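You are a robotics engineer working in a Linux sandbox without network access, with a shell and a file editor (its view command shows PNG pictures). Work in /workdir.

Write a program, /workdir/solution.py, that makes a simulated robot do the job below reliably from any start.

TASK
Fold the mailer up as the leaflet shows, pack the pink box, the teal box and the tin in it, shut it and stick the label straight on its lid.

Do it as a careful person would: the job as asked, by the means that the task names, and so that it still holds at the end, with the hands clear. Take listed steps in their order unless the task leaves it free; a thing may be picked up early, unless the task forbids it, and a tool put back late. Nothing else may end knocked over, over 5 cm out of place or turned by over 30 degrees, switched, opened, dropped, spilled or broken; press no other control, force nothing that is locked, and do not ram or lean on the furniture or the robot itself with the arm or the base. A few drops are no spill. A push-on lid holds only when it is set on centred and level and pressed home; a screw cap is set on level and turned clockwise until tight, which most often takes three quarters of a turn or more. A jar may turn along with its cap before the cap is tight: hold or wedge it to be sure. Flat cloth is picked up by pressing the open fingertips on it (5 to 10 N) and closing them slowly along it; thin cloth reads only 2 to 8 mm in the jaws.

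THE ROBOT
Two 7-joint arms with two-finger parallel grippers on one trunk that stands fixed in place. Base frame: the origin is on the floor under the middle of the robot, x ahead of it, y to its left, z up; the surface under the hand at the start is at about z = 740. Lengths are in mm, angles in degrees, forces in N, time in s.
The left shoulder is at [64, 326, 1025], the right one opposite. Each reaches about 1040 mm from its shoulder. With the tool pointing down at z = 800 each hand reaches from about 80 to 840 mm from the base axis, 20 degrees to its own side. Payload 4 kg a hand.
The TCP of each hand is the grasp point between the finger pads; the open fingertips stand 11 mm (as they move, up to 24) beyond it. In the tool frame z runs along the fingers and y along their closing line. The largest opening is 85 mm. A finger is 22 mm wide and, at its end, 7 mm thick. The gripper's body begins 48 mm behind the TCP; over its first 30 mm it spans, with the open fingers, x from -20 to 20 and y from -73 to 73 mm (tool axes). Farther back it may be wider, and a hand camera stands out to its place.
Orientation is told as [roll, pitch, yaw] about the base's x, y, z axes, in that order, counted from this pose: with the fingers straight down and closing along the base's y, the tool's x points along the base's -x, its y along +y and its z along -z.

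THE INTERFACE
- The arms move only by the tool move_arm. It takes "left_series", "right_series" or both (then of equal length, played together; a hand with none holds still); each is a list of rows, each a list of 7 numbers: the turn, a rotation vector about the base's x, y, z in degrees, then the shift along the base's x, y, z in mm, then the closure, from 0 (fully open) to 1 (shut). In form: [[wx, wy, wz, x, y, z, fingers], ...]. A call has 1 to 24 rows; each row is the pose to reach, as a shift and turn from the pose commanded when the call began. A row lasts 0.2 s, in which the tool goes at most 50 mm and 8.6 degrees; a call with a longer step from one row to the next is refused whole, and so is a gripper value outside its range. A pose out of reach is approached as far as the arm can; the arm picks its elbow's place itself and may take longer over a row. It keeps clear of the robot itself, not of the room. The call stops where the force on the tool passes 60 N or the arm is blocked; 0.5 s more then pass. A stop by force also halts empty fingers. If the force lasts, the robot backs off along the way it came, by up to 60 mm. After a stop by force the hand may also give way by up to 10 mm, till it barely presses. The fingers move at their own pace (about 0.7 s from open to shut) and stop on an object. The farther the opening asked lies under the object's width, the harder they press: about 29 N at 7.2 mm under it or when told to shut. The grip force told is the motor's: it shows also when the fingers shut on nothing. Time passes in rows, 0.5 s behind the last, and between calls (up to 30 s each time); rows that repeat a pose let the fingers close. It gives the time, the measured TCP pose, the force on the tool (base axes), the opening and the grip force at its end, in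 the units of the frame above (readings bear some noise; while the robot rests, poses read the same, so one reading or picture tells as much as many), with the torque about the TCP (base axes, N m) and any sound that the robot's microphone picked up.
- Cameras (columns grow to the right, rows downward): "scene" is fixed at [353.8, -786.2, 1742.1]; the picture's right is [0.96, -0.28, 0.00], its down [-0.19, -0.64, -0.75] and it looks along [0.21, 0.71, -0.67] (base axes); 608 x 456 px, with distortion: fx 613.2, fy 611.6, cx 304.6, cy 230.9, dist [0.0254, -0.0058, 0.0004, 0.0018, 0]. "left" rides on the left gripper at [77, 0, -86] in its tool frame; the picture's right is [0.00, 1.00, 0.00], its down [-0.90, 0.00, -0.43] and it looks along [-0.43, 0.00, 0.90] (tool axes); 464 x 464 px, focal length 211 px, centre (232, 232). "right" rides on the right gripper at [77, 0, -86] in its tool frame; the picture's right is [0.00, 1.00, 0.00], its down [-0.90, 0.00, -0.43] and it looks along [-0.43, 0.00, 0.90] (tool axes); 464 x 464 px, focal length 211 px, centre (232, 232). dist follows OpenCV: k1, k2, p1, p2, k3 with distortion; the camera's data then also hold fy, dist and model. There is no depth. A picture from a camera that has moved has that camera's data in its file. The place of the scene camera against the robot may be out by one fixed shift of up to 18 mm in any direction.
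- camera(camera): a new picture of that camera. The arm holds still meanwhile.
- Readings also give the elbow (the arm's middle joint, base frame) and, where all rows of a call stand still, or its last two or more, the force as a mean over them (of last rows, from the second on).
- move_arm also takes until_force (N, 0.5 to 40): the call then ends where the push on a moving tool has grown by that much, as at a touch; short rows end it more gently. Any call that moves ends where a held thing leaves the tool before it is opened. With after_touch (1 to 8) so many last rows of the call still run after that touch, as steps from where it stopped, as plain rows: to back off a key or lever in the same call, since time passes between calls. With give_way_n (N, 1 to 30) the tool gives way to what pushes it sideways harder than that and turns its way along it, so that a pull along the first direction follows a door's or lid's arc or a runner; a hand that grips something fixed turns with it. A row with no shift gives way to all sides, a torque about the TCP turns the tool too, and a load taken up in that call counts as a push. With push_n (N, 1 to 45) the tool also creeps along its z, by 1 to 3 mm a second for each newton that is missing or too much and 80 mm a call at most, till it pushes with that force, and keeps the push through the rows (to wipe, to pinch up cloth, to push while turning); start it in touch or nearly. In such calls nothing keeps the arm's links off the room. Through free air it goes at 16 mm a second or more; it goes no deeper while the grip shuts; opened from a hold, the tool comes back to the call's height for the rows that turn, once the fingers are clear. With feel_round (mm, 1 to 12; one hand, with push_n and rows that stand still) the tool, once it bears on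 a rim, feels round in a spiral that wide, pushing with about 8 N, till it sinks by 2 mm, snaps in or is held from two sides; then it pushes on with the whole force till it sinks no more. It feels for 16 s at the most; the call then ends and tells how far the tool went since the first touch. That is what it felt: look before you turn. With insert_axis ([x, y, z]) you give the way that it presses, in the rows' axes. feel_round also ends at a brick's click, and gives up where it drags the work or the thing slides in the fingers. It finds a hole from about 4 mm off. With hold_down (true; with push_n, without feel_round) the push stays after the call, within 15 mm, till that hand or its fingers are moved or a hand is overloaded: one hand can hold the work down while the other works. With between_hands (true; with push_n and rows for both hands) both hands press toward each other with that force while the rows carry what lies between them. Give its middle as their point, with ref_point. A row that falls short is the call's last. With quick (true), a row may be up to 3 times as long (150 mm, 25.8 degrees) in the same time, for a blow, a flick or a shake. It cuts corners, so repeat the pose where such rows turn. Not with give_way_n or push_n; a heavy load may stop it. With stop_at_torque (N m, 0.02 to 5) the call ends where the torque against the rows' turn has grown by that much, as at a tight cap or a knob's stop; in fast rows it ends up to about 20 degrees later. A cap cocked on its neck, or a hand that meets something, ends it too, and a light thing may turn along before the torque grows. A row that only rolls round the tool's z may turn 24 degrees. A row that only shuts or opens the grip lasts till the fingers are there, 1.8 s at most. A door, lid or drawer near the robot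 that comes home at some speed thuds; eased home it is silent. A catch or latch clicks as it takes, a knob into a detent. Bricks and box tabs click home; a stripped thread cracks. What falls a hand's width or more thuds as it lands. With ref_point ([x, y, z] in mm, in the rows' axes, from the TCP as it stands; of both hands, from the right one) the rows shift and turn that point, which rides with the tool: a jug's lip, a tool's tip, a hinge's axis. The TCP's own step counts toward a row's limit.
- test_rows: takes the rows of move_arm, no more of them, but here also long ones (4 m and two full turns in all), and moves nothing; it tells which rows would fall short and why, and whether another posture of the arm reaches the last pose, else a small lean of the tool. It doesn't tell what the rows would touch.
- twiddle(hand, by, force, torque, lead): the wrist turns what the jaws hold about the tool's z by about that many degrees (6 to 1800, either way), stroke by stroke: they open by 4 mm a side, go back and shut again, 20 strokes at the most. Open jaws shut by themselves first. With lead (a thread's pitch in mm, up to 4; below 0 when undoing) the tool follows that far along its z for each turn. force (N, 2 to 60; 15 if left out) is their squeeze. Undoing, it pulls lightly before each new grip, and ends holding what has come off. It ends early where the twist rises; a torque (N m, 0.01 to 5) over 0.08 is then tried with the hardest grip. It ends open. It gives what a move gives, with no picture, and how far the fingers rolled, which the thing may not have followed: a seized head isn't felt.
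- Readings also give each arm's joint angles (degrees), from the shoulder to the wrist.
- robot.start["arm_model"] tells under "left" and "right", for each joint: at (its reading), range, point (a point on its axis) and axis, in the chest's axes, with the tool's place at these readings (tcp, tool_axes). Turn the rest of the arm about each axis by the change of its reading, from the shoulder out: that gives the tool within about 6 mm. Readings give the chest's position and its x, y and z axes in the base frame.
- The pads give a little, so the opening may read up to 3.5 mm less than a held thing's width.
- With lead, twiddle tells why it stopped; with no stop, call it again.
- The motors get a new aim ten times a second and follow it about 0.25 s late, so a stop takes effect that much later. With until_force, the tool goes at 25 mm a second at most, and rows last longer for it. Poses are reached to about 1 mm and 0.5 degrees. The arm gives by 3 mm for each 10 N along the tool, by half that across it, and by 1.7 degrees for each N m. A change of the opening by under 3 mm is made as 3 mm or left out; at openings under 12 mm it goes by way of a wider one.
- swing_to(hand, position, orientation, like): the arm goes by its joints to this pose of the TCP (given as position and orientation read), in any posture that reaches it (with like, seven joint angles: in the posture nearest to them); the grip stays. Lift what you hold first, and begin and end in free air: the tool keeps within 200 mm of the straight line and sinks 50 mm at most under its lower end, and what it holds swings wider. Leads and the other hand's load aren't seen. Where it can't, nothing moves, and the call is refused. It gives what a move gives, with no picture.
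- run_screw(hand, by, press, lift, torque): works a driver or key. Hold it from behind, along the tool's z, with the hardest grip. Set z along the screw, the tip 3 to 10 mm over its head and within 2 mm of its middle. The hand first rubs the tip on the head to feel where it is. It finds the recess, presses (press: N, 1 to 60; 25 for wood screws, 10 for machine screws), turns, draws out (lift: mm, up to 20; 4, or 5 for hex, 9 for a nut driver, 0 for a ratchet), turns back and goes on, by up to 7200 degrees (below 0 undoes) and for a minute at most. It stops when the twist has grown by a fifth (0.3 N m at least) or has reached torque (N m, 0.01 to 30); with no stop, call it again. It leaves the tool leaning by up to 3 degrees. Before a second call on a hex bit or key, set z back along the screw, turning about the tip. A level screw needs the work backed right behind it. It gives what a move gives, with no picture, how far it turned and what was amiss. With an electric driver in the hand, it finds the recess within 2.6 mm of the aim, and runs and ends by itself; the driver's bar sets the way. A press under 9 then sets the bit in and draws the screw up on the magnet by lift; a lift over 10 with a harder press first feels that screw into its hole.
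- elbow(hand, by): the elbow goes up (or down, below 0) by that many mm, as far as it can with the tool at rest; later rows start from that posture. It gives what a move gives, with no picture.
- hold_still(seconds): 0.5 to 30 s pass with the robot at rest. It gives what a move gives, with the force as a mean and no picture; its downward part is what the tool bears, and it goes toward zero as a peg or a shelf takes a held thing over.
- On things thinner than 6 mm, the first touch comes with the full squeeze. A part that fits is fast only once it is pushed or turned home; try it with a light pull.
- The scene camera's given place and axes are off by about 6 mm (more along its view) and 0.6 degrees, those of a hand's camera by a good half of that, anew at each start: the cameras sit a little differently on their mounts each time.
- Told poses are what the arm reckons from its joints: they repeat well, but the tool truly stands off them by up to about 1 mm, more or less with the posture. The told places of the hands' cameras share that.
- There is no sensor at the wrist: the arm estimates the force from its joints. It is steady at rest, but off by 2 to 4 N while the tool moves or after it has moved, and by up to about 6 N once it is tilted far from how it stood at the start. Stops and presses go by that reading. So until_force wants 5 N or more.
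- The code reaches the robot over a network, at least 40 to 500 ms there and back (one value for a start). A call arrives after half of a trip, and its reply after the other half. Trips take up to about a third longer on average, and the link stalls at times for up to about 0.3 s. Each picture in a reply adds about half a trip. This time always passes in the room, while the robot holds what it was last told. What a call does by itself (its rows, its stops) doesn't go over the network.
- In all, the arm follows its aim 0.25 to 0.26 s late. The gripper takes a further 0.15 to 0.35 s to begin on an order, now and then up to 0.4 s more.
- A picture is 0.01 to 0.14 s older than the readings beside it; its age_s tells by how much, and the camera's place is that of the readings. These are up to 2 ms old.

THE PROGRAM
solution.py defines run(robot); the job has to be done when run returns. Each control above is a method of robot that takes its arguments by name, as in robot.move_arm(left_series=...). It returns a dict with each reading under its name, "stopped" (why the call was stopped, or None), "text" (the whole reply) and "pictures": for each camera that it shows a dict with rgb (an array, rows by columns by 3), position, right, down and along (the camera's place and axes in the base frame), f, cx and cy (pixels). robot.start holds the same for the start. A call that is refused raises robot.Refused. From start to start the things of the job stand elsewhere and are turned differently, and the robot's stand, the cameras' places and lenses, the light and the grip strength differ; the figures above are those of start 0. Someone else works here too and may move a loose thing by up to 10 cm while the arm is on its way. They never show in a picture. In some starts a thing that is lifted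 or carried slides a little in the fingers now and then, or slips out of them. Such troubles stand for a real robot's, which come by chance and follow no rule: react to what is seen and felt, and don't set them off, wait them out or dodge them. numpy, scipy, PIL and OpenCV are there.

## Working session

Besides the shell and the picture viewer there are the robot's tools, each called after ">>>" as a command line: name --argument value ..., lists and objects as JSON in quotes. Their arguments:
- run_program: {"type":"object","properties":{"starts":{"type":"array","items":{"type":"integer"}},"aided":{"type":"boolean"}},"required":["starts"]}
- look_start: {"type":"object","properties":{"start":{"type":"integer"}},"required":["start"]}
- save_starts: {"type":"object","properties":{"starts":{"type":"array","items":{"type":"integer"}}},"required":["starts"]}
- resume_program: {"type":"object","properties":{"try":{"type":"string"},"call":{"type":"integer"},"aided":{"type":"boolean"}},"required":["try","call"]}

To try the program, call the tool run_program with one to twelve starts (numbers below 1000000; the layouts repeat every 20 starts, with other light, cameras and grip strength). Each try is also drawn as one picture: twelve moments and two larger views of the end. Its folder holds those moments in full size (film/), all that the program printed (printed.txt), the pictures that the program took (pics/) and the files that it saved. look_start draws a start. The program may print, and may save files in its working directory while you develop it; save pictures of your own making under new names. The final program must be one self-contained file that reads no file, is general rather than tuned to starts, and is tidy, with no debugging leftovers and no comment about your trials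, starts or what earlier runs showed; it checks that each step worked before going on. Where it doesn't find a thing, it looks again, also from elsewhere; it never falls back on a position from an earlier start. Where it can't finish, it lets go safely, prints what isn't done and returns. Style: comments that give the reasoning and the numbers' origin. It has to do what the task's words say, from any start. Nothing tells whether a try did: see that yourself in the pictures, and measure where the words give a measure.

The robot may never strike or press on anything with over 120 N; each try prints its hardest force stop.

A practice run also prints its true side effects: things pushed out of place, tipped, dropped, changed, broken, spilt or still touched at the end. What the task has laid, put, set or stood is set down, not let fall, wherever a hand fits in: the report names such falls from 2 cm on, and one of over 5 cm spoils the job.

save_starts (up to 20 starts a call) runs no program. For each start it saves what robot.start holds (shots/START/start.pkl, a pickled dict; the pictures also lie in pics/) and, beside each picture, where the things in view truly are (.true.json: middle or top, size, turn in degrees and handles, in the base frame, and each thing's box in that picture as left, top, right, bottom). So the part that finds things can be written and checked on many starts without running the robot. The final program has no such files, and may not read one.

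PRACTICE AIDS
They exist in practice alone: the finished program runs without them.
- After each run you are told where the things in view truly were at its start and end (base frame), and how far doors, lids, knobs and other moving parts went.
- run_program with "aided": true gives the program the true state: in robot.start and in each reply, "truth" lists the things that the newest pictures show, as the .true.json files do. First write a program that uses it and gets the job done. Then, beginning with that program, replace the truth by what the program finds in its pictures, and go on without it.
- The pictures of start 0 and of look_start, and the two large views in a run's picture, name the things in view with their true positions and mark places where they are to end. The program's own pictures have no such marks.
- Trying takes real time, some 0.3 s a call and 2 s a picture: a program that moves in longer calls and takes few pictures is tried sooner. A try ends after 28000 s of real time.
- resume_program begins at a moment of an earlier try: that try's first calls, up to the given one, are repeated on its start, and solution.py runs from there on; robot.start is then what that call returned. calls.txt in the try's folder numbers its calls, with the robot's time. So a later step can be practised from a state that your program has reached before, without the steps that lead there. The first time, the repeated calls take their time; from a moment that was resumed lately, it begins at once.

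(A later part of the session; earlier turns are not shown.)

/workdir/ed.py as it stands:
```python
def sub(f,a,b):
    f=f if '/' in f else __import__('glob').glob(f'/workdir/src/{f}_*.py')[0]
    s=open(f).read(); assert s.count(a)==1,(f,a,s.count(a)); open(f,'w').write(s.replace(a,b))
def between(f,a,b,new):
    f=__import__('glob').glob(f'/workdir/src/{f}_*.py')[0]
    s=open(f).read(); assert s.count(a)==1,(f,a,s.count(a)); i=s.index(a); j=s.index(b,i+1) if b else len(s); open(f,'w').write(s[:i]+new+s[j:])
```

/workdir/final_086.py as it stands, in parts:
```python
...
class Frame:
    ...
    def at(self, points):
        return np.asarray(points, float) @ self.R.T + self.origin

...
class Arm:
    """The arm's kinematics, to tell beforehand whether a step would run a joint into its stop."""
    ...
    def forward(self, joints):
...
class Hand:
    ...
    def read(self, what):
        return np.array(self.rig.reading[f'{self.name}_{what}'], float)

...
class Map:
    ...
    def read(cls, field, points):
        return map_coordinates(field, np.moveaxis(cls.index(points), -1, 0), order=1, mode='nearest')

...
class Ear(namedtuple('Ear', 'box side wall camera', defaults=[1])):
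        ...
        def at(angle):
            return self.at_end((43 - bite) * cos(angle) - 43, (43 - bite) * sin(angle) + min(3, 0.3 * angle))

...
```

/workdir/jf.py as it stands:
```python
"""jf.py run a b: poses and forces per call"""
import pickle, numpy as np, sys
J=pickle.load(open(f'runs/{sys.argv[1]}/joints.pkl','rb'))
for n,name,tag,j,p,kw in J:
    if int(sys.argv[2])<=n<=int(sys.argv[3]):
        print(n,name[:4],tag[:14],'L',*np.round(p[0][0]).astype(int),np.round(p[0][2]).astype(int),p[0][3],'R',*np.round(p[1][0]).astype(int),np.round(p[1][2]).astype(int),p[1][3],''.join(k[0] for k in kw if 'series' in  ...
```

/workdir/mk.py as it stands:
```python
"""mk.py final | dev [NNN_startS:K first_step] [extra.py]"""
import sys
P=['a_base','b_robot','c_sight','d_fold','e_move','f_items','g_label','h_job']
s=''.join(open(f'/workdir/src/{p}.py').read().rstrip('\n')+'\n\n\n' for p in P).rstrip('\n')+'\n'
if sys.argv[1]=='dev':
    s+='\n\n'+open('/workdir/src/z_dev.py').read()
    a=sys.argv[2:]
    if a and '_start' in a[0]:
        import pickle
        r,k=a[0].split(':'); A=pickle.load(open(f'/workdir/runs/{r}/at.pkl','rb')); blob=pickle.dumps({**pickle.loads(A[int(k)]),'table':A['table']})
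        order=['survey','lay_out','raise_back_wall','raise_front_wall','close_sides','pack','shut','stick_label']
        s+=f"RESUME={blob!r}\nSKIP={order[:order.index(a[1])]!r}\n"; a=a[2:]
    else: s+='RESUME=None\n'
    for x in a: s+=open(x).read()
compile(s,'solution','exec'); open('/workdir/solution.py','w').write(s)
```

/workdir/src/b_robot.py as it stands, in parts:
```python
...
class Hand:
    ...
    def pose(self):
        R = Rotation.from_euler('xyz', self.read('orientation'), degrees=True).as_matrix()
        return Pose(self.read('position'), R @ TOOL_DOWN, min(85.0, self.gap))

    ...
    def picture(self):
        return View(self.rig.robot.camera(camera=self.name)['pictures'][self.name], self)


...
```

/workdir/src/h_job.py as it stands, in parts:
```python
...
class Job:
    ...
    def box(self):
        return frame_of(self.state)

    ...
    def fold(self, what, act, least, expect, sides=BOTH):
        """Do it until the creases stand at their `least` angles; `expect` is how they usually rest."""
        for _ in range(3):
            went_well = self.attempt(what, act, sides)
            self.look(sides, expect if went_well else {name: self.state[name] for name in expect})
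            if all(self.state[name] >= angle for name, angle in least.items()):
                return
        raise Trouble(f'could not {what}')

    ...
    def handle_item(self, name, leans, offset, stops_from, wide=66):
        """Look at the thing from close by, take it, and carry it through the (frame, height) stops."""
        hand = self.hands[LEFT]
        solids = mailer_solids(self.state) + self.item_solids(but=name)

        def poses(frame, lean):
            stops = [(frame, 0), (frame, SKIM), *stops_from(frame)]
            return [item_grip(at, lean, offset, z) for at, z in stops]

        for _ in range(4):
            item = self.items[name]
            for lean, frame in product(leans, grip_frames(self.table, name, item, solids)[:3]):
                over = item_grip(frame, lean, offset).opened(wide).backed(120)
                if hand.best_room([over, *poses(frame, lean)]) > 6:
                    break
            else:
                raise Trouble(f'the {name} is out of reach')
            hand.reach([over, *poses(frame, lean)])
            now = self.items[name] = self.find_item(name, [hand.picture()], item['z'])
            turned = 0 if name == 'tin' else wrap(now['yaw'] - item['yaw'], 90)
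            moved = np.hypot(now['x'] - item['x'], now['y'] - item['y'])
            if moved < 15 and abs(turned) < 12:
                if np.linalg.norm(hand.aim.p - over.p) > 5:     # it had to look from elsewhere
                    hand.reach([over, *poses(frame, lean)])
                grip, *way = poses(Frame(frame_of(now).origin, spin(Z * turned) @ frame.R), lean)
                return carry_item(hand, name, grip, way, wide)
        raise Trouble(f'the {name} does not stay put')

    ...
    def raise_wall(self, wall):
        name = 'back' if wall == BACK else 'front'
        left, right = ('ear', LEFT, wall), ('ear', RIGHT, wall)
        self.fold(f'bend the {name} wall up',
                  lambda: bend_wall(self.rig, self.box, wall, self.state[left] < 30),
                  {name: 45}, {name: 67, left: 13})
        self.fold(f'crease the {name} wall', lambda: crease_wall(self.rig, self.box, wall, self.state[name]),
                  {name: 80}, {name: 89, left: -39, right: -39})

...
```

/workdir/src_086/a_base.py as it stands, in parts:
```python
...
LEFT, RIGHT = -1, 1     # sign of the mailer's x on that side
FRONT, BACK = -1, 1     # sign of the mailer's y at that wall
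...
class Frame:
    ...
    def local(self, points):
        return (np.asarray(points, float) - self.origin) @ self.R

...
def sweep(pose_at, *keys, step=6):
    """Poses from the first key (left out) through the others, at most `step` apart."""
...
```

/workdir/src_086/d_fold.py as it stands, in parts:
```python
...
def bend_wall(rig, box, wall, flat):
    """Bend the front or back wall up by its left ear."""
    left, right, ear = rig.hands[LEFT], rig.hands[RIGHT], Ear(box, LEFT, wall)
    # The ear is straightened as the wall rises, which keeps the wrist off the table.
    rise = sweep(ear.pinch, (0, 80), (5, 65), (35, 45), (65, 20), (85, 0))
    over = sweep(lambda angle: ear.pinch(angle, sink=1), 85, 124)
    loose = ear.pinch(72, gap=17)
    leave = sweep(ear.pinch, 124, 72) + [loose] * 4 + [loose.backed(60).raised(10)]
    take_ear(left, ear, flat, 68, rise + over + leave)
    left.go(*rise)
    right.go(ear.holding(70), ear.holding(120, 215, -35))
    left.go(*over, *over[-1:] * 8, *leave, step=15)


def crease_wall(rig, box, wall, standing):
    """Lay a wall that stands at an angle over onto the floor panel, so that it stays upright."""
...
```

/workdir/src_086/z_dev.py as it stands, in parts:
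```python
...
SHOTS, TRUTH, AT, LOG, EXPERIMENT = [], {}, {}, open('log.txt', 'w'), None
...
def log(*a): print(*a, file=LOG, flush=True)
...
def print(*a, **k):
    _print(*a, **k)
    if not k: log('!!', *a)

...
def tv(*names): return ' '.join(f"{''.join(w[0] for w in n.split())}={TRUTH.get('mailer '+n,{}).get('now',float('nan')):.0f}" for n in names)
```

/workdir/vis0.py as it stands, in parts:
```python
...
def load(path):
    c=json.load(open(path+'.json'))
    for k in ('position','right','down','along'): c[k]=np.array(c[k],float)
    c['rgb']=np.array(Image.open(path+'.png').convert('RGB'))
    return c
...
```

```bash
cd /workdir; cat > t28.py <<'E'
import pickle,glob,re,sys,numpy as np
ns={}; exec(open('final_086.py').read(),ns); globals().update(ns)
def chain_(arm,q):
    p,R,pts,ax=arm.forward(np.array(q))
    keys=[pts[1],pts[3],pts[4],pts[5],p-R[:,2]*160,p-R[:,2]*60]
    return np.vstack([np.linspace(a,b,12) for a,b in zip(keys,keys[1:])]),keys
for r in sorted(glob.glob('runs/07[8]*')+glob.glob('runs/085*')):
    J=pickle.load(open(r+'/joints.pkl','rb')); L=open(r+'/log.txt').read(); A=pickle.load(open(r+'/at.pkl','rb'))
    st=pickle.loads(A[min(k for k in A if k!='table')])['start']; arms=[Arm(st,n) for n in ('left','right')]
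    c=[x for x in J if x[2]=='crease the front wall' and x[1]=='move_arm']
    k=next(i for i,x in enumerate(c) if len(x[5].get('right_series',[]))==24 and x[4][1][0][2]<830 and x[4][0][0][2]<775 and c[i-1][4][1][0][2]<830)
    x=c[k]; a,b=[chain_(arm,q)[0] for arm,q in zip(arms,x[3])]; d=np.linalg.norm(a[:48,None]-b[None,:48],axis=2); i,j=np.unravel_index(d.argmin(),d.shape)
    print(r[5:8],r[-3:],f'{d.min():.0f} seg {i/12:.1f} {j/12:.1f}',np.round(x[3][0]).astype(int),np.round(x[3][1]).astype(int),'STOP' if '60 N' in L else '')
E
python3 t28.py; ls runs/085_start200/film
```

```text
078 112 176 seg 3.9 3.9 [ 11  47  -7 101 144 -18  18] [ 53  49  32  93 -44  35 -86] 
078 113 175 seg 3.9 3.9 [ 15  47  -6  99 144 -19  15] [ 53  48  35  96 -49  36 -80] 
078 114 178 seg 3.9 3.9 [ 13  48  -7  99 146 -18  13] [ 51  48  30  95 -44  34 -83] 
078 115 180 seg 3.9 3.9 [ 22  48  -3  95 145 -20   9] [ 50  43  34 103 -50  34 -73] STOP
078 116 177 seg 3.9 3.9 [ 17  48  -7  98 150 -17   5] [ 48  46  32  99 -48  34 -75] 
078 117 177 seg 3.9 3.9 [ 14  47  -6 100 144 -18  14] [ 50  47  29  96 -44  33 -82] 
078 118 176 seg 3.9 3.9 [ 12  47  -7  99 145 -18  16] [ 49  47  26  93 -37  32 -91] 
085 200 182 seg 3.9 3.9 [-26  65 -62 106  76  36 109] [ 64  50  41  91 -48  41 -91] STOP
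085 201 177 seg 3.9 3.9 [ 11  47  -7 101 145 -18  18] [ 57  50  38  95 -51  37 -82] 
085 202 177 seg 3.9 3.9 [ 14  47  -6  99 146 -18  14] [ 50  47  28  95 -42  33 -85] 
085 203 176 seg 3.9 3.9 [  7  47 -11 101 152 -17  12] [ 48  49  23  89 -34  34 -94] 
085 204 176 seg 3.9 3.9 [ 16  47  -8 101 148 -15   9] [   6   50  -41  100 -123  -35   14] 
085 205 176 seg 3.9 3.9 [ 14  47  -6  99 146 -18  14] [ 53  48  35  96 -50  36 -78] 
085 206 176 seg 3.9 3.9 [-11  68 -63  95  77  40 100] [ 47  46  30 100 -47  33 -74] 
085 207 176 seg 3.9 3.9 [ 15  48  -7  99 147 -17  10] [ 51  47  32  97 -47  34 -78] 
085 208 178 seg 3.9 3.9 [ 13  47  -8 100 146 -17  13] [ 50  47  30  95 -44  34 -82] 
085 209 176 seg 3.9 3.9 [ 15  47  -6 100 143 -17  14] [ 53  48  34  96 -50  35 -77] 
00_0s.png
01_51s.png
02_84s.png
03_127s.png
04_182s.png
05_236s.png
06_328s.png
07_413s.png
08_575s.png
09_804s.png
10_894s.png
11_1006s.png
```

```bash
cd /workdir; cat > x_cw.py <<'E'

def EXPERIMENT(job):
    right, left = job.hands[RIGHT], job.hands[LEFT]
    go = right.go
    def slow(*poses, **k):
        if len(poses) < 25: return go(*poses, **k)
        groups = [poses[:13]] + [[p] for p in poses[13:24]]
        for i, g in enumerate(groups):
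            try: go(*g)
            finally:
                right.picture(); left.picture()
                t = TRUTH['mailer']
                log(i, 'L', job.box.local(left.pose.p).round(1), (left.read('contact_force') @ job.box.R).round(), 'R', job.box.local(right.pose.p).round(1), (right.read('contact_force') @ job.box.R).round(), t['centre'], t['yaw'], t.get('tilt'), tv('front wall', 'left front ear', 'right front ear', 'left outer wall', 'right outer wall', 'back wall', 'left back ear'))
        raise SystemExit
    right.go = slow
    crease_wall(job.rig, job.box, FRONT, job.state['front'])
E
python3 mk.py dev 085_start200:111 raise_front_wall x_cw.py
```

```text
(no output)
```

>>> resume_program --try "085_start200" --call 111 --aided true

```text
start 200: the program ran to its end; ended at 347 s after 39 calls; force stops 0; side effects: rp mailer is still touched; rp mailer front is still touched; picture: runs/087_start200/film.png
truly, at the start (base frame, mm): mailer middle [606.0, 66.0, 741.0], turned -116.0 degrees; pink box middle [514.0, 333.0, 752.0], turned 168.0 degrees; mailer inside top [609.0, 65.0, 743.0], turned -116.0 degrees; teal box middle [752.0, 320.0, 752.0], turned -117.0 degrees; tin middle [744.0, 431.0, 750.0], turned 116.0 degrees; label middle [670.0, -181.0, 816.0], turned -114.0 degrees; mailer right front ear middle [492.0, -2.0, 741.0], turned to -0.0 degrees (shut 90.0, open 0.0); mailer right inner wall middle [530.0, -89.0, 741.0], turned to 0.0 degrees (shut 90.0, open 0.0); mailer right wall top middle [542.0, -65.0, 741.0], turned to 0.0 degrees (shut 90.0, open 0.0); clear hood middle [583.0, 635.0, 768.0], turned -90.0 degrees; mailer right outer wall middle [554.0, -40.0, 741.0], turned to -0.0 degrees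 (shut 90.0, open 0.0); mailer left front ear middle [589.0, 198.0, 741.0], turned to -0.0 degrees (shut 90.0, open 0.0); mailer front wall middle [539.0, 98.0, 741.0], turned to 0.0 degrees (shut 90.0, open 0.0); mailer left inner wall middle [681.0, 222.0, 741.0], turned to 0.0 degrees (shut 90.0, open 0.0); mailer left wall top middle [669.0, 198.0, 741.0], turned to 0.0 degrees (shut 90.0, open 0.0); mailer right back ear middle [623.0, -65.0, 741.0], turned to 0.0 degrees (shut 90.0, open 0.0)
truly, at the end (base frame, mm): mailer middle [550.0, 101.0, 741.0], turned -88.0 degrees; pink box middle [514.0, 435.0, 752.0], turned 169.0 degrees; mailer inside top [554.0, 101.0, 743.0], turned -88.0 degrees; teal box middle [770.0, 345.0, 752.0], turned -118.0 degrees; label middle [670.0, -181.0, 816.0], turned -114.0 degrees; mailer front wall middle [522.0, 100.0, 754.0], turned to 149.1 degrees (shut 90.0, open 0.0); mailer back wall middle [600.0, 102.0, 766.0], turned to 88.3 degrees (shut 90.0, open 0.0); mailer right front ear middle [518.0, -7.0, 764.0], turned to -37.0 degrees (shut 90.0, open 0.0); mailer left outer wall middle [546.0, 219.0, 741.0], turned to 0.0 degrees (shut 90.0, open 0.0); mailer left front ear middle [510.0, 206.0, 765.0], turned to -39.3 degrees (shut 90.0, open 0.0); mailer right outer wall middle [555.0, -17.0, 741.0], turned to 0.0 degrees (shut 90.0, open 0.0); mailer lid middle [602.0, 103.0, 838.0], turned to 0.5 degrees (shut 90.0, open 0.0); mailer left lid wing middle [599.0, 202.0, 839.0], turned to 0.0 degrees (shut 90.0, open 0.0); mailer left wall top middle [545.0, 246.0, 742.0], turned to 1.1 degrees (shut 90.0, open 0.0); mailer right lid wing middle [606.0, 3.0, 839.0], turned to 0.4 degrees (shut 90.0, open 0.0);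 mailer right back ear middle [618.0, -3.0, 764.0], turned to -38.8 degrees (shut 90.0, open 0.0)
truly, parts that move: mailer right front ear turns from 90 (shut) to 0 (open) degrees: -0 at the start, -37 to 1 on the way, -37 at the end; mailer right inner wall turns from 90 (shut) to 0 (open) degrees: 0 at the start, 0 to 0 on the way, -0 at the end; mailer right wall top turns from 90 (shut) to 0 (open) degrees: 0 at the start, 0 to 0.2 on the way, 0.2 at the end; mailer right outer wall turns from 90 (shut) to 0 (open) degrees: -0 at the start, -0 to 0.7 on the way, 0 at the end; mailer left front ear turns from 90 (shut) to 0 (open) degrees: -0 at the start, -39.3 to 79.6 on the way, -39.3 at the end; mailer front wall turns from 90 (shut) to 0 (open) degrees: 0 at the start, -0.1 to 149.1 on the way, 149.1 at the end; mailer left inner wall turns from 90 (shut) to 0 (open) degrees: 0 at the start, 0 to 1 on the way, 0.4 at the end; mailer left wall top turns from 90 (shut) to 0 (open) degrees: 0 at the start, -0.7 to 2.6 on the way, 1.1 at the end
```

```bash
cd /workdir; cat runs/087*/log.txt | cut -c1-250; cat sp.py
```

```text
0 L [-44.3  14.2  27. ] [-4. -1. 22.] R [ 48.3 -48.7  66.7] [  2. -10.   6.] [549.0, 101.0, 742.0] -88.0 0 fw=104 lfe=13 rfe=1 low=-0 row=0 bw=88 lbe=-36
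1 L [-44.3  14.3  27.4] [-4. -1. 23.] R [ 48.4 -45.6  66.2] [ 4. -9.  5.] [550.0, 101.0, 742.0] -88.0 0 fw=108 lfe=11 rfe=1 low=-1 row=0 bw=88 lbe=-36
2 L [-44.4  14.1  27.5] [-4. -1. 23.] R [ 48.1 -41.6  64.7] [ 2. -9.  6.] [550.0, 101.0, 742.0] -88.0 0 fw=113 lfe=9 rfe=1 low=-2 row=1 bw=88 lbe=-36
3 L [-44.4  14.2  27.4] [-4. -1. 23.] R [ 47.9 -38.   63.3] [ 1. -8.  6.] [550.0, 101.0, 742.0] -88.0 0 fw=118 lfe=6 rfe=1 low=-1 row=1 bw=88 lbe=-36
4 L [-44.1  14.5  26.6] [-4. -0. 22.] R [ 47.4 -34.2  59.4] [ 0. -5.  3.] [550.0, 101.0, 741.0] -88.0 0 fw=125 lfe=1 rfe=1 low=0 row=0 bw=88 lbe=-36
5 L [-44.1  14.5  26.6] [-4. -0. 22.] R [ 47.3 -31.6  55.6] [ 2. -5.  7.] [550.0, 101.0, 741.0] -88.0 0 fw=131 lfe=0 rfe=0 low=0 row=0 bw=88 lbe=-36
6 L [-44.1  14.6  26.6] [-3. -0. 22.] R [ 47.2 -29.6  54.1] [ 1. -3.  6.] [550.0, 101.0, 741.0] -88.0 0 fw=134 lfe=-0 rfe=-0 low=0 row=0 bw=88 lbe=-36
7 L [-44.   14.6  26.6] [-3. -0. 22.] R [ 47.4 -28.6  52.9] [ 2. -5.  7.] [550.0, 101.0, 741.0] -88.0 0 fw=136 lfe=-3 rfe=-3 low=0 row=0 bw=88 lbe=-36
8 L [-44.   14.6  26.6] [-3. -0. 22.] R [ 47.6 -27.1  51.4] [ 4. -7. 11.] [550.0, 101.0, 741.0] -88.0 0 fw=139 lfe=-11 rfe=-10 low=0 row=0 bw=88 lbe=-36
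9 L [-44.   14.6  26.6] [-3.  0. 22.] R [ 47.3 -25.5  49.5] [ 4. -7. 11.] [550.0, 101.0, 741.0] -88.0 0 fw=142 lfe=-19 rfe=-17 low=0 row=0 bw=88 lbe=-36
10 L [-44.   14.7  26.6] [-3.  0. 22.] R [ 47.4 -24.1  47.9] [ 3. -5. 12.] [550.0, 101.0, 741.0] -88.0 0 fw=145 lfe=-27 rfe=-25 low=0 row=0 bw=88 lbe=-36
11 L [-44.   14.7  26.6] [-3.  0. 22.] R [ 47.6 -22.9  46.4] [ 2. -7. 15.] [550.0, 101.0, 741.0] -88.0 0 fw=149 lfe=-39 rfe=-36 low=0 row=0 bw=88 lbe=-36
end 39 346.4
"""sp.py run n1 n2 ... : montage of the shots taken at (or just before) these calls, cropped on the mailer"""
from vt import *
r=sys.argv[1]; S,hs=loadrun(r); ims=[]
for a in sys.argv[2:]:
    s=[s for s in S if s['n']<=int(a)][-1]; v=View(s['pic'],hs[s['cam']]); t=s['truth'].get('mailer')
    st=s.get('state') or next((x['state'] for x in S if x['n']>=s['n'] and 'state' in x),None) or [x['state'] for x in S if 'state' in x][-1]
    c=v.project(frame_of(st).at((0,10,35))); im=cv2.resize(s['pic']['rgb'],None,fx=2,fy=2,interpolation=cv2.INTER_CUBIC)
    im=cv2.getRectSubPix(im,(420,340),tuple(np.clip(c,(210,170),(718,758)).astype(float).tolist())); cv2.putText(im,f"{s['n']} {s['cam']}",(4,14),0,0.5,(255,255,0),1); ims.append(im)
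save(ims,3)
```

```bash
cd /workdir; cat > x_cw2.py <<'E'

def EXPERIMENT(job):
    right, left = job.hands[RIGHT], job.hands[LEFT]
    try: crease_wall(job.rig, job.box, FRONT, job.state['front'])
    except Trouble as e: log(e); log(job.rig.reading['text'])
    right.picture(); left.picture(); t = TRUTH['mailer']
    log(t['centre'], t['yaw'], t.get('tilt'), tv('front wall', 'left front ear', 'right front ear', 'left outer wall', 'right outer wall', 'back wall', 'left back ear'))
E
python3 mk.py dev 085_start200:111 raise_front_wall x_cw2.py; python3 sp.py 087_start200 7 10 13 16 19 22
```

```text
Traceback (most recent call last):
  File "/workdir/sp.py", line 6, in <module>
    st=s.get('state') or next((x['state'] for x in S if x['n']>=s['n'] and 'state' in x),None) or [x['state'] for x in S if 'state' in x][-1]
                                                                                                  ~~~~~~~~~~~~~~~~~~~~~~~~~~~~~~~~~~~~~~~^^^^
IndexError: list index out of range
```

>>> resume_program --try "085_start200" --call 111 --aided true

```text
start 200: the program ran to its end; ended at 327 s after 6 calls; force stops 1, the hardest at 60 N; side effects: rp mailer is still touched; rp mailer front is still touched; picture: runs/088_start200/film.png
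truly, at the start (base frame, mm): mailer middle [606.0, 66.0, 741.0], turned -116.0 degrees; pink box middle [514.0, 333.0, 752.0], turned 168.0 degrees; mailer inside top [609.0, 65.0, 743.0], turned -116.0 degrees; teal box middle [752.0, 320.0, 752.0], turned -117.0 degrees; tin middle [744.0, 431.0, 750.0], turned 116.0 degrees; label middle [670.0, -181.0, 816.0], turned -114.0 degrees; mailer right front ear middle [492.0, -2.0, 741.0], turned to -0.0 degrees (shut 90.0, open 0.0); mailer right inner wall middle [530.0, -89.0, 741.0], turned to 0.0 degrees (shut 90.0, open 0.0); mailer right wall top middle [542.0, -65.0, 741.0], turned to 0.0 degrees (shut 90.0, open 0.0); clear hood middle [583.0, 635.0, 768.0], turned -90.0 degrees; mailer right outer wall middle [554.0, -40.0, 741.0], turned to -0.0 degrees (shut 90.0, open 0.0); mailer left front ear middle [589.0, 198.0, 741.0], turned to -0.0 degrees (shut 90.0, open 0.0); mailer front wall middle [539.0, 98.0, 741.0], turned to 0.0 degrees (shut 90.0, open 0.0); mailer left inner wall middle [681.0, 222.0, 741.0], turned to 0.0 degrees (shut 90.0, open 0.0); mailer left wall top middle [669.0, 198.0, 741.0], turned to 0.0 degrees (shut 90.0, open 0.0); mailer right back ear middle [623.0, -65.0, 741.0], turned to 0.0 degrees (shut 90.0, open 0.0)
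truly, at the end (base frame, mm): mailer middle [567.0, 103.0, 741.0], turned -81.0 degrees; pink box middle [514.0, 435.0, 752.0], turned 169.0 degrees; mailer inside top [571.0, 103.0, 743.0], turned -81.0 degrees; label middle [670.0, -181.0, 816.0], turned -114.0 degrees; mailer front wall middle [522.0, 95.0, 766.0], turned to 97.7 degrees (shut 90.0, open 0.0); mailer back wall middle [617.0, 111.0, 766.0], turned to 88.3 degrees (shut 90.0, open 0.0); mailer left outer wall middle [549.0, 219.0, 742.0], turned to 0.1 degrees (shut 90.0, open 0.0); mailer left front ear middle [509.0, 205.0, 764.0], turned to 13.6 degrees (shut 90.0, open 0.0); mailer right front ear middle [539.0, -14.0, 764.0], turned to 0.3 degrees (shut 90.0, open 0.0); mailer left back ear middle [613.0, 218.0, 764.0], turned to -36.5 degrees (shut 90.0, open 0.0); mailer lid middle [619.0, 111.0, 838.0], turned to 0.5 degrees (shut 90.0, open 0.0); mailer left lid wing middle [603.0, 209.0, 839.0], turned to 0.0 degrees (shut 90.0, open 0.0); mailer left wall top middle [544.0, 247.0, 742.0], turned to 0.7 degrees (shut 90.0, open 0.0); mailer right outer wall middle [586.0, -14.0, 742.0], turned to 0.1 degrees (shut 90.0, open 0.0); mailer left inner wall middle [540.0, 273.0, 742.0], turned to 0.4 degrees (shut 90.0, open 0.0); mailer right lid wing middle [634.0, 13.0, 839.0], turned to 0.4 degrees (shut 90.0, open 0.0)
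truly, parts that move: mailer right front ear turns from 90 (shut) to 0 (open) degrees: -0 at the start, -0 to 0.9 on the way, 0.3 at the end; mailer right inner wall turns from 90 (shut) to 0 (open) degrees: 0 at the start, 0 to 0 on the way, 0 at the end; mailer right wall top turns from 90 (shut) to 0 (open) degrees: 0 at the start, 0 to 0 on the way, 0 at the end; mailer right outer wall turns from 90 (shut) to 0 (open) degrees: -0 at the start, -0 to 0.4 on the way, 0.1 at the end; mailer left front ear turns from 90 (shut) to 0 (open) degrees: -0 at the start, -0 to 13.6 on the way, 13.6 at the end; mailer front wall turns from 90 (shut) to 0 (open) degrees: 0 at the start, 0 to 103.2 on the way, 97.7 at the end; mailer left inner wall turns from 90 (shut) to 0 (open) degrees: 0 at the start, 0 to 0.4 on the way, 0.4 at the end; mailer left wall top turns from 90 (shut) to 0 (open) degrees: 0 at the start, -0.4 to 0.7 on the way, 0.7 at the end
```

```bash
cd /workdir; cat runs/088*/log.txt | cut -c1-250
```

```text
   stop #4 stopped in row 19 (left hand): the force on the tool passed its limit at 60 N (the readings are from after the stop); the commanded pose is now the measured one []
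stopped in row 19 (left hand): the force on the tool passed its limit at 60 N (the readings are from after the stop); the commanded pose is now the measured one
t: 326.2
left_position: [560.9, 146.4, 768.2]
left_orientation: [-20.3, -12.5, 1.4]
left_contact_force: [1.6, -0.4, 1.3]
left_ft_torque: [0.22, 0.02, -0.01]
left_finger_gap: 0.0
left_grasp_force: 1.9
left_joint angles: [-26.3, 65.0, -62.8, 105.9, 76.5, 35.9, 108.4]
left_elbow: [395.9, 505.8, 1208.0]
right_position: [515.2, 54.0, 800.3]
right_orientation: [-12.0, -8.1, 92.8]
right_contact_force: [-3.7, -1.9, 1.6]
right_ft_torque: [0.26, -0.09, -0.06]
right_finger_gap: 0.0
right_grasp_force: 17.6
right_joint angles: [64.5, 50.4, 41.3, 91.3, -49.0, 41.1, -90.8]
right_elbow: [207.1, -38.0, 1290.1]
right joints allow a turn about the tool's z of: [100.0, -350.0]
chest position: [-0.1, -0.1, 1024.8]
chest axes: [[1.0, 0.0, 0.0001], [0.0, 1.0, 0.0], [-0.0001, 0.0, 1.0]]
stops so far: 1, the hardest at 60 N
stopped in row 19 (left hand): the force on the tool passed its limit at 60 N (the readings are from after the stop); the commanded pose is now the measured one
[567.0, 103.0, 741.0] -81.0 0 fw=98 lfe=14 rfe=0 low=0 row=0 bw=88 lbe=-36
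end 6 326.2
```

```bash
cd /workdir; python3 - <<'E'
from ed import *
sub('d','''    # The ear is straightened as the wall rises, which keeps the wrist off the table.
    rise = sweep(ear.pinch, (0, 80), (5, 65), (35, 45), (65, 20), (85, 0))
''','''    # The ear is straightened as the wall rises, which keeps the wrist off the table. It is bent past
    # straight: turned in by even 10 degrees, it wedges on the side flap when the wall is laid over.
    rise = sweep(ear.pinch, (0, 80), (5, 65), (35, 45), (65, 20), (85, 0), (85, -22), (85, 0))
''')
sub('h','{name: 45}, {name: 67, left: 13})','{name: 45}, {name: 67, left: 0})')
E
cat > x_cw3.py <<'E'

def EXPERIMENT(job):
    job.raise_wall(FRONT)
E
python3 mk.py dev 085_start200:98 raise_front_wall x_cw3.py
```

```text
(no output)
```

>>> resume_program --try "085_start200" --call 98 --aided true

```text
start 200: the program ran to its end; ended at 348 s after 25 calls; force stops 0; side effects: none; picture: runs/089_start200/film.png
truly, at the start (base frame, mm): mailer middle [606.0, 66.0, 741.0], turned -116.0 degrees; pink box middle [514.0, 333.0, 752.0], turned 168.0 degrees; mailer inside top [609.0, 65.0, 743.0], turned -116.0 degrees; teal box middle [752.0, 320.0, 752.0], turned -117.0 degrees; tin middle [744.0, 431.0, 750.0], turned 116.0 degrees; label middle [670.0, -181.0, 816.0], turned -114.0 degrees; mailer right front ear middle [492.0, -2.0, 741.0], turned to -0.0 degrees (shut 90.0, open 0.0); mailer right inner wall middle [530.0, -89.0, 741.0], turned to 0.0 degrees (shut 90.0, open 0.0); mailer right wall top middle [542.0, -65.0, 741.0], turned to 0.0 degrees (shut 90.0, open 0.0); clear hood middle [583.0, 635.0, 768.0], turned -90.0 degrees; mailer right outer wall middle [554.0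, -40.0, 741.0], turned to -0.0 degrees (shut 90.0, open 0.0); mailer left front ear middle [589.0, 198.0, 741.0], turned to -0.0 degrees (shut 90.0, open 0.0); mailer front wall middle [539.0, 98.0, 741.0], turned to 0.0 degrees (shut 90.0, open 0.0); mailer left inner wall middle [681.0, 222.0, 741.0], turned to 0.0 degrees (shut 90.0, open 0.0); mailer left wall top middle [669.0, 198.0, 741.0], turned to 0.0 degrees (shut 90.0, open 0.0); mailer right back ear middle [623.0, -65.0, 741.0], turned to 0.0 degrees (shut 90.0, open 0.0)
truly, at the end (base frame, mm): mailer middle [548.0, 101.0, 741.0], turned -89.0 degrees; pink box middle [514.0, 435.0, 752.0], turned 169.0 degrees; mailer inside top [552.0, 101.0, 743.0], turned -89.0 degrees; teal box middle [770.0, 345.0, 752.0], turned -118.0 degrees; tin middle [744.0, 431.0, 750.0], turned 116.0 degrees; label middle [670.0, -181.0, 816.0], turned -114.0 degrees; mailer tuck flap middle [600.0, 102.0, 907.0], turned to 0.4 degrees (shut 90.0, open 0.0); mailer left lid wing middle [598.0, 202.0, 839.0], turned to 0.0 degrees (shut 90.0, open 0.0); mailer right lid wing middle [601.0, 3.0, 839.0], turned to 0.4 degrees (shut 90.0, open 0.0); mailer lid middle [599.0, 102.0, 838.0], turned to 0.6 degrees (shut 90.0, open 0.0); mailer right front ear middle [488.0, -5.0, 766.0], turned to -43.7 degrees (shut 90.0, open 0.0); mailer left front ear middle [484.0, 205.0, 766.0], turned to -42.9 degrees (shut 90.0, open 0.0); mailer left back ear middle [608.0, 209.0, 764.0], turned to -36.5 degrees (shut 90.0, open 0.0); mailer right back ear middle [613.0, -4.0, 764.0], turned to -38.8 degrees (shut 90.0, open 0.0); mailer left wall top middle [545.0, 247.0, 742.0], turned to -0.5 degrees (shut 90.0, open 0.0); mailer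 right outer wall middle [550.0, -17.0, 742.0], turned to 0.0 degrees (shut 90.0, open 0.0)
truly, parts that move: mailer right front ear turns from 90 (shut) to 0 (open) degrees: -0 at the start, -78 to 1 on the way, -43.7 at the end; mailer right inner wall turns from 90 (shut) to 0 (open) degrees: 0 at the start, 0 to 0 on the way, -0 at the end; mailer right wall top turns from 90 (shut) to 0 (open) degrees: 0 at the start, 0 to 0.2 on the way, 0.2 at the end; mailer right outer wall turns from 90 (shut) to 0 (open) degrees: -0 at the start, -0 to 0.7 on the way, 0 at the end; mailer left front ear turns from 90 (shut) to 0 (open) degrees: -0 at the start, -78.2 to 79.5 on the way, -42.9 at the end; mailer front wall turns from 90 (shut) to 0 (open) degrees: 0 at the start, -0.1 to 160.6 on the way, 94.8 at the end; mailer left inner wall turns from 90 (shut) to 0 (open) degrees: 0 at the start, 0 to 1 on the way, 0.4 at the end; mailer left wall top turns from 90 (shut) to 0 (open) degrees: 0 at the start, -0.7 to 0.6 on the way, -0.5 at the end
```

```bash
cd /workdir; cat runs/089*/log.txt | cut -c1-250; python3 jf.py 089_start200 1 40; cat dry.py | head -50
```

```text
bend the front wall up #0
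   swing left #4
   grip the ear 3.2
  look #14 t=315 q=0.93 549,100,-89 err -0.8,2.4,-0.1  fw=65(72?) lfe=-2(-0)
crease the front wall #14
  look #25 t=347 q=0.84 548,101,-89 err 0.6,2.8,-0.2  fw=97(95?) lfe=-44(-43) rfe=-43(-44)
end 25 347.0
1 move bend the front L 501 230 994 [ 0 -2 -2] 59.6 R 530 53 778 [-3 -1  1] 0.0 r 9
2 move bend the front L 500 230 995 [ 0 -2 -2] 59.6 R 530 54 768 [-6 -3 13] 0.0 r 4
3 move bend the front L 501 230 1040 [ 0 -2 -3] 59.6 R 530 54 768 [-6 -3 13] 0.0 l 1
4 swin bend the front L 559 232 1071 [ 1  0 -1] 59.6 R 531 54 768 [-6 -3 13] 0.0  0
5 move bend the front L 469 199 771 [ 0 -2 -2] 76.8 R 531 54 768 [-6 -3 13] 0.0 l 8
6 move bend the front L 467 194 781 [ 1 -3  1] 3.2 R 531 54 768 [-4 -1 12] 0.0 l 5
7 move bend the front L 490 230 771 [-1 -4 -1] 3.2 R 532 55 768 [-2 -1 13] 0.0 l 24
8 move bend the front L 494 230 771 [ 1  0 -1] 3.2 R 532 55 768 [-2 -1 13] 0.0 l 1
9 move bend the front L 494 230 771 [ 1 -2 -1] 3.2 R 519 -118 888 [-3  0  1] 0.0 r 6
10 move bend the front L 487 230 769 [ 2 -2  0] 2.8 R 520 -117 888 [-4 -1  2] 0.0 l 24
11 move bend the front L 478 286 801 [ 0 -2 -2] 16.8 R 520 -117 888 [-4 -1  2] 0.0 l 9
12 move bend the front L 503 232 994 [ 1  0 -1] 60.4 R 504 -28 995 [-4  0  2] 60.0 lr 10
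15 move crease the fro L 561 147 776 [-1  0 -1] 0.0 R 504 -28 995 [-3 -2  2] 60.0 l 11
16 move crease the fro L 561 147 767 [-4  5 24] 0.0 R 504 -28 996 [-3 -2  2] 60.0 l 4
17 move crease the fro L 561 147 767 [-4  4 24] 0.0 R 438 53 800 [-3 -1  2] 0.0 r 8
18 move crease the fro L 561 147 767 [-3  4 23] 0.0 R 524 54 788 [-7 -2 15] 0.0 r 24
19 move crease the fro L 561 147 767 [-3  4 23] 0.0 R 529 54 779 [-8 -5 21] 0.0 r 4
20 hold crease the fro L 562 147 766 [-2  4 23] 0.0 R 529 54 779 [-8 -5 21] 0.0  0
21 move crease the fro L 562 147 766 [-3  4 23] 0.0 R 438 53 847 [-2 -1  0] 0.0 r 21
22 move crease the fro L 544 174 850 [-1  0  1] 0.0 R 440 53 847 [-2 -1  1] 0.0 l 3
23 move crease the fro L 503 234 995 [ 1 -2 -1] 60.4 R 504 -27 995 [-4  0  2] 60.0 lr 7
"""Kinematic dry run of the whole job from saved surveys, with an oracle in place of the pictures."""
import sys,glob,pickle,time,numpy as np,fake2
from fake2 import loadsrc
G=loadsrc('a_base','b_robot','c_sight','d_fold','e_move','f_items','g_label','h_job'); globals().update({k:v for k,v in G.items() if k[0]!='_'})
def dry(path,verbose=False):
    d=pickle.load(open(path,'rb')); st=int(path.split('start')[1].split('/')[0])
    f=fake2.Fake(G,st%20,q={'left':HOME,'right':HOME}); job=Job(f); notes=[]
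    job.state,job.items,job.label=d['state'],d['items'],d['label']; [s.setdefault('tipped',False) for s in [*job.items.values(),job.label]]; job.table=Map.__new__(Map); vars(job.table).update(d['table'])
    G['check_grip']=lambda *a:None; G['print']=lambda *a:notes.append('!! '+a[0]) if 'caught' not in a[0] else 0
    G['Hand'].picture=lambda s:None; G['Hand'].gap=property(lambda s:9.0)
    def look(sides=BOTH,expect=()):
        job.state.update(expect); spot=Frame.on_table(min(job.state['x'],620),job.state['y'],SQUARE)
        return job.pictures(sides,lambda hand:viewpoint(spot,hand.side,lean_and_heading(hand.aim.R)[1]))
    job.look=look; job.find_item=lambda n,v,z=0:job.items[n]; job.find_label=lambda v:job.label; G["seen_inside"]=lambda b,n,v:b.local(frame_of(job.items[n]).origin)[:2]
    G['label_in_hand']=lambda o,p:(G['from_above'](o,p,190),p)[1]; G['label_at']=lambda *a:True
    job.label_on_lid=lambda:dict(x=job.label_place().origin[0],y=job.label_place().origin[1],yaw=job.state['yaw'])
    c0=C0
    def carry(hand,name,grip,way,*a):
        c0(hand,name,grip,way,*a); p=way[-1].p; job.items[name]={**job.items[name],'x':p[0],'y':p[1]}
        if 'aside' in f.tag: notes.append(f'{name[:4]}>{p[0]:.0f},{p[1]:.0f}')
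    G['carry_item']=carry
    def ce(*a):
        r=CE(*a); notes.append(f'ear {r[0].name[0]}{tuple(r[1][1:])} {r[2]}/{len(a[-1])}'); return r
    G['choose_ear']=ce
    def cl(*a):
        r=CL(*a); notes.append(f'label {r[0].name[0]}{tuple(r[1])}'); return r
    G['choose_label_grip']=cl
    at=job.attempt
    def attempt(what,*a,**k): f.tag=what; return at(what,*a,**k)
    job.attempt=attempt; t=time.time()
    try:
        for n in ('lay_out','raise_back_wall','raise_front_wall','close_sides','pack','shut','stick_label'): getattr(job,n)()
    except Trouble as e: notes.append(f'STOP {n}: {e}')
    m={}
    for l in f.log: m[l[0],l[1][0]]=min(m.get((l[0],l[1][0]),99),l[6])
    P=lambda p:p and tuple(p.origin[:2].astype(int).tolist())
    print(st,P(job.first_place),P(job.place),f't={f.t:.0f} n={f.calls} sw={len(f.swings)} cpu={time.time()-t:.0f}','; '.join(notes),'| low',{f'{k[0][:22]}:{k[1]}':round(v) for k,v in m.items() if v<6},flush=True)
    if verbose: print([(s[0],s[1]) for s in f.swings])
    return f,job
C0,CE,CL=G['carry_item'],G['choose_ear'],G['choose_label_grip']
if __name__=='__main__':
    for a in sys.argv[1:]: dry(f'fix/start{a}/at.pkl',len(sys.argv)<5)
```

```bash
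cd /workdir; sed -n 1,30p runs/085_start209/log.txt | cut -c1-160; grep -h "missed\|left the tool.*!!\|^!! While" runs/07[458]*/log.txt | cut -c1-150; nproc; (for i in "0 1 2 3 4" "5 6 7 8 9" "10 11 12 13 14" "15 16 17 18 19"; do python3 dry.py $i & done; wait) | sort -n | cut -c1-260
```

```text
   swing left #2
   swing right #3
   swing left #14
   swing right #16
  label #19 741,-334,-103
  pink box #19 531,267,-139
  teal box #19 753,178,-117
  tin #19 616,243,-160
  survey 626,-58,276 453.0 [array([ 0.3,  1.1,  3.6,  0.3, -0. ,  0.4]), array([ 1.1, -3.5,  1.7, -0. ,  0.2,  0.1])]
== lay_out () #19 t=56
  goal [518.  30.]
move the pink box aside #20
  pink box #22 532,268,-140
   grip the pink box 0.0
!! While trying to move the pink box aside: the left hand missed the pink box (its jaws read 0.0 mm)
  pink box #29 562,310,-137
move the teal box aside #30
   swing left #32
  teal box #34 752,179,-118
   grip the teal box 41.8
   grip the teal box 41.8
  teal box #41 755,275,-118
move the tin aside #42
  tin #44 616,244,-89
   grip the tin 43.9
   grip the tin 43.9
  tin #51 637,366,-91
move the pink box aside #52
  pink box #54 560,312,-137
   grip the pink box 41.8
!! While trying to pack the pink box: the left hand missed the pink box (its jaws read 0.0 mm)
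!! While trying to move the label: the label is not in the fingers
!! While trying to drag the mailer: the right hand missed the ear (its jaws read 0.0 mm)
!! While trying to move the label: a pose was out of reach
!! While trying to pack the tin: stopped in row 8 (left hand): the held thing left the tool; the commanded pose is now the measured one
!! While trying to move the teal box aside: the left hand missed the teal box (its jaws read 0.0 mm)
!! While trying to move the pink box aside: the left hand missed the pink box (its jaws read 0.0 mm)
!! While trying to pack the pink box: stopped in row 4 (left hand): the held thing left the tool; the commanded pose is now the measured one
!! While trying to move the pink box aside: the left hand missed the pink box (its jaws read 0.0 mm)
!! While trying to move the pink box aside: stopped in row 5 (left hand): the held thing left the tool; the commanded pose is now the measured one
!! While trying to move the label: the label is not in the fingers
!! While trying to crease the front wall: stopped in row 19 (left hand): the force on the tool passed its limit at 60 N (the readings are from after t
!! While trying to pack the tin: stopped in row 6 (left hand): the held thing left the tool; the commanded pose is now the measured one
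!! While trying to move the teal box aside: a finger met something beside the teal box
2
0 (518, 90) (545, 100) t=725 n=254 sw=10 cpu=12 pink>510,436; teal>771,347; ear l(-1, 1, 1) 6/6; ear l(-1, -1, 1) 2/2; label r(1, 15, 1) | low {}
1 (470, 50) (565, 40) t=708 n=249 sw=6 cpu=23 pink>526,388; teal>420,394; ear r(-1, 1, 1) 34/34; ear l(-1, -1, 1) 7/7; label r(-1, 30, -1) | low {}
2 (520, 0) (565, 30) t=679 n=242 sw=4 cpu=12 pink>451,363; tin>545,364; ear l(-1, 1, 1) 17/17; ear l(-1, -1, 1) 3/3; label r(1, 0, 1) | low {}
3 (538, 70) (568, 70) t=710 n=255 sw=6 cpu=13 pink>637,402; teal>755,316; tin>765,405; ear l(-1, 1, 1) 6/6; ear l(-1, -1, 1) 2/2; label r(-1, 30, 1) | low {}
4 (470, -10) (545, 0) t=730 n=260 sw=8 cpu=8 teal>731,248; pink>740,345; tin>625,335; ear r(-1, 1, 1) 18/18; ear l(-1, -1, 1) 5/5; label r(-1, 15, 1) | low {}
5 (520, 20) (565, 20) t=728 n=255 sw=10 cpu=13 tin>475,355; pink>571,352; ear l(-1, -1, 1) 11/11; ear l(-1, -1, 1) 3/3; label r(-1, 30, 1) | low {}
6 (518, -10) (565, -10) t=715 n=253 sw=6 cpu=13 tin>530,325; teal>775,236; ear l(1, 1, 1) 33/33; ear l(-1, -1, 1) 4/4; label r(-1, 15, 1) | low {'drag the mailer:l': 3}
7 (523, 20) (565, 20) t=725 n=258 sw=5 cpu=11 pink>752,268; teal>637,358; tin>530,354; ear l(1, 1, 1) 31/31; ear l(-1, -1, 1) 3/3; label r(-1, 15, 1) | low {}
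8 (520, 30) (565, 30) t=750 n=261 sw=13 cpu=18 pink>426,367; teal>751,278; ear r(-1, -1, 1) 26/26; ear l(-1, -1, 1) 3/3; label r(1, 0, 1) | low {}
9 (518, 30) (565, 30) t=725 n=259 sw=8 cpu=11 pink>527,362; teal>751,277; tin>620,365; ear l(-1, 1, 1) 8/8; ear l(-1, -1, 1) 4/4; label r(-1, 15, 1) | low {}
10 (538, 30) (568, 30) t=747 n=259 sw=11 cpu=12 pink>771,354; ear r(-1, -1, 1) 31/31; ear l(-1, -1, 1) 2/2; teal>776,298; label r(-1, 15, 1) | low {}
11 (520, 50) (565, 50) t=698 n=243 sw=6 cpu=15 teal>540,386; ear l(1, -1, 1) 26/26; ear l(-1, -1, 1) 3/3; label r(1, 0, 1) | low {}
12 (520, 50) (565, 50) t=754 n=263 sw=14 cpu=13 pink>671,388; teal>761,297; ear l(-1, 1, 1) 7/7; ear l(-1, -1, 1) 3/3; label r(-1, 15, 1) | low {}
13 (518, 30) (565, 30) t=689 n=248 sw=3 cpu=13 pink>650,366; tin>545,365; teal>750,285; ear l(-1, -1, 1) 8/8; ear l(-1, -1, 1) 4/4; label r(-1, 30, -1) | low {}
14 (533, 10) (563, 10) t=666 n=238 sw=2 cpu=12 pink>752,258; tin>776,355; ear l(-1, 1, 1) 5/5; ear l(-1, -1, 1) 2/2; label r(1, 0, 1) | low {}
15 (523, -10) (565, -10) t=718 n=257 sw=7 cpu=13 pink>756,233; teal>776,326; tin>665,326; ear l(-1, -1, 1) 11/11; ear l(-1, -1, 1) 3/3; label r(-1, 15, 1) | low {}
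16 (518, 0) (565, 0) t=674 n=241 sw=3 cpu=10 pink>655,335; teal>765,244; ear l(-1, -1, 1) 12/12; ear l(-1, -1, 1) 4/4; label r(-1, 15, 1) | low {}
17 (518, 30) (565, 30) t=705 n=252 sw=5 cpu=18 pink>780,339; teal>517,362; tin>680,365; ear l(-1, 1, 1) 7/7; ear l(-1, -1, 1) 4/4; label r(-1, 30, -1) | low {}
18 (533, 30) (563, 30) t=672 n=237 sw=5 cpu=14 tin>675,364; ear l(-1, 1, 1) 7/7; ear l(-1, -1, 1) 2/2; label r(-1, 30, 1) | low {}
19 (538, 30) (568, 30) t=692 n=246 sw=6 cpu=12 pink>755,300; tin>775,390; ear l(-1, -1, 1) 7/7; ear l(-1, -1, 1) 2/2; label r(1, 0, 1) | low {}
```

```bash
cd /workdir; python3 - <<'E'
from ed import *
sub('h','''        for _ in range(3):
            went_well''','''        for _ in range(4):
            went_well''')
E
python3 mk.py dev; cp -r src src_090
```

```text
(no output)
```

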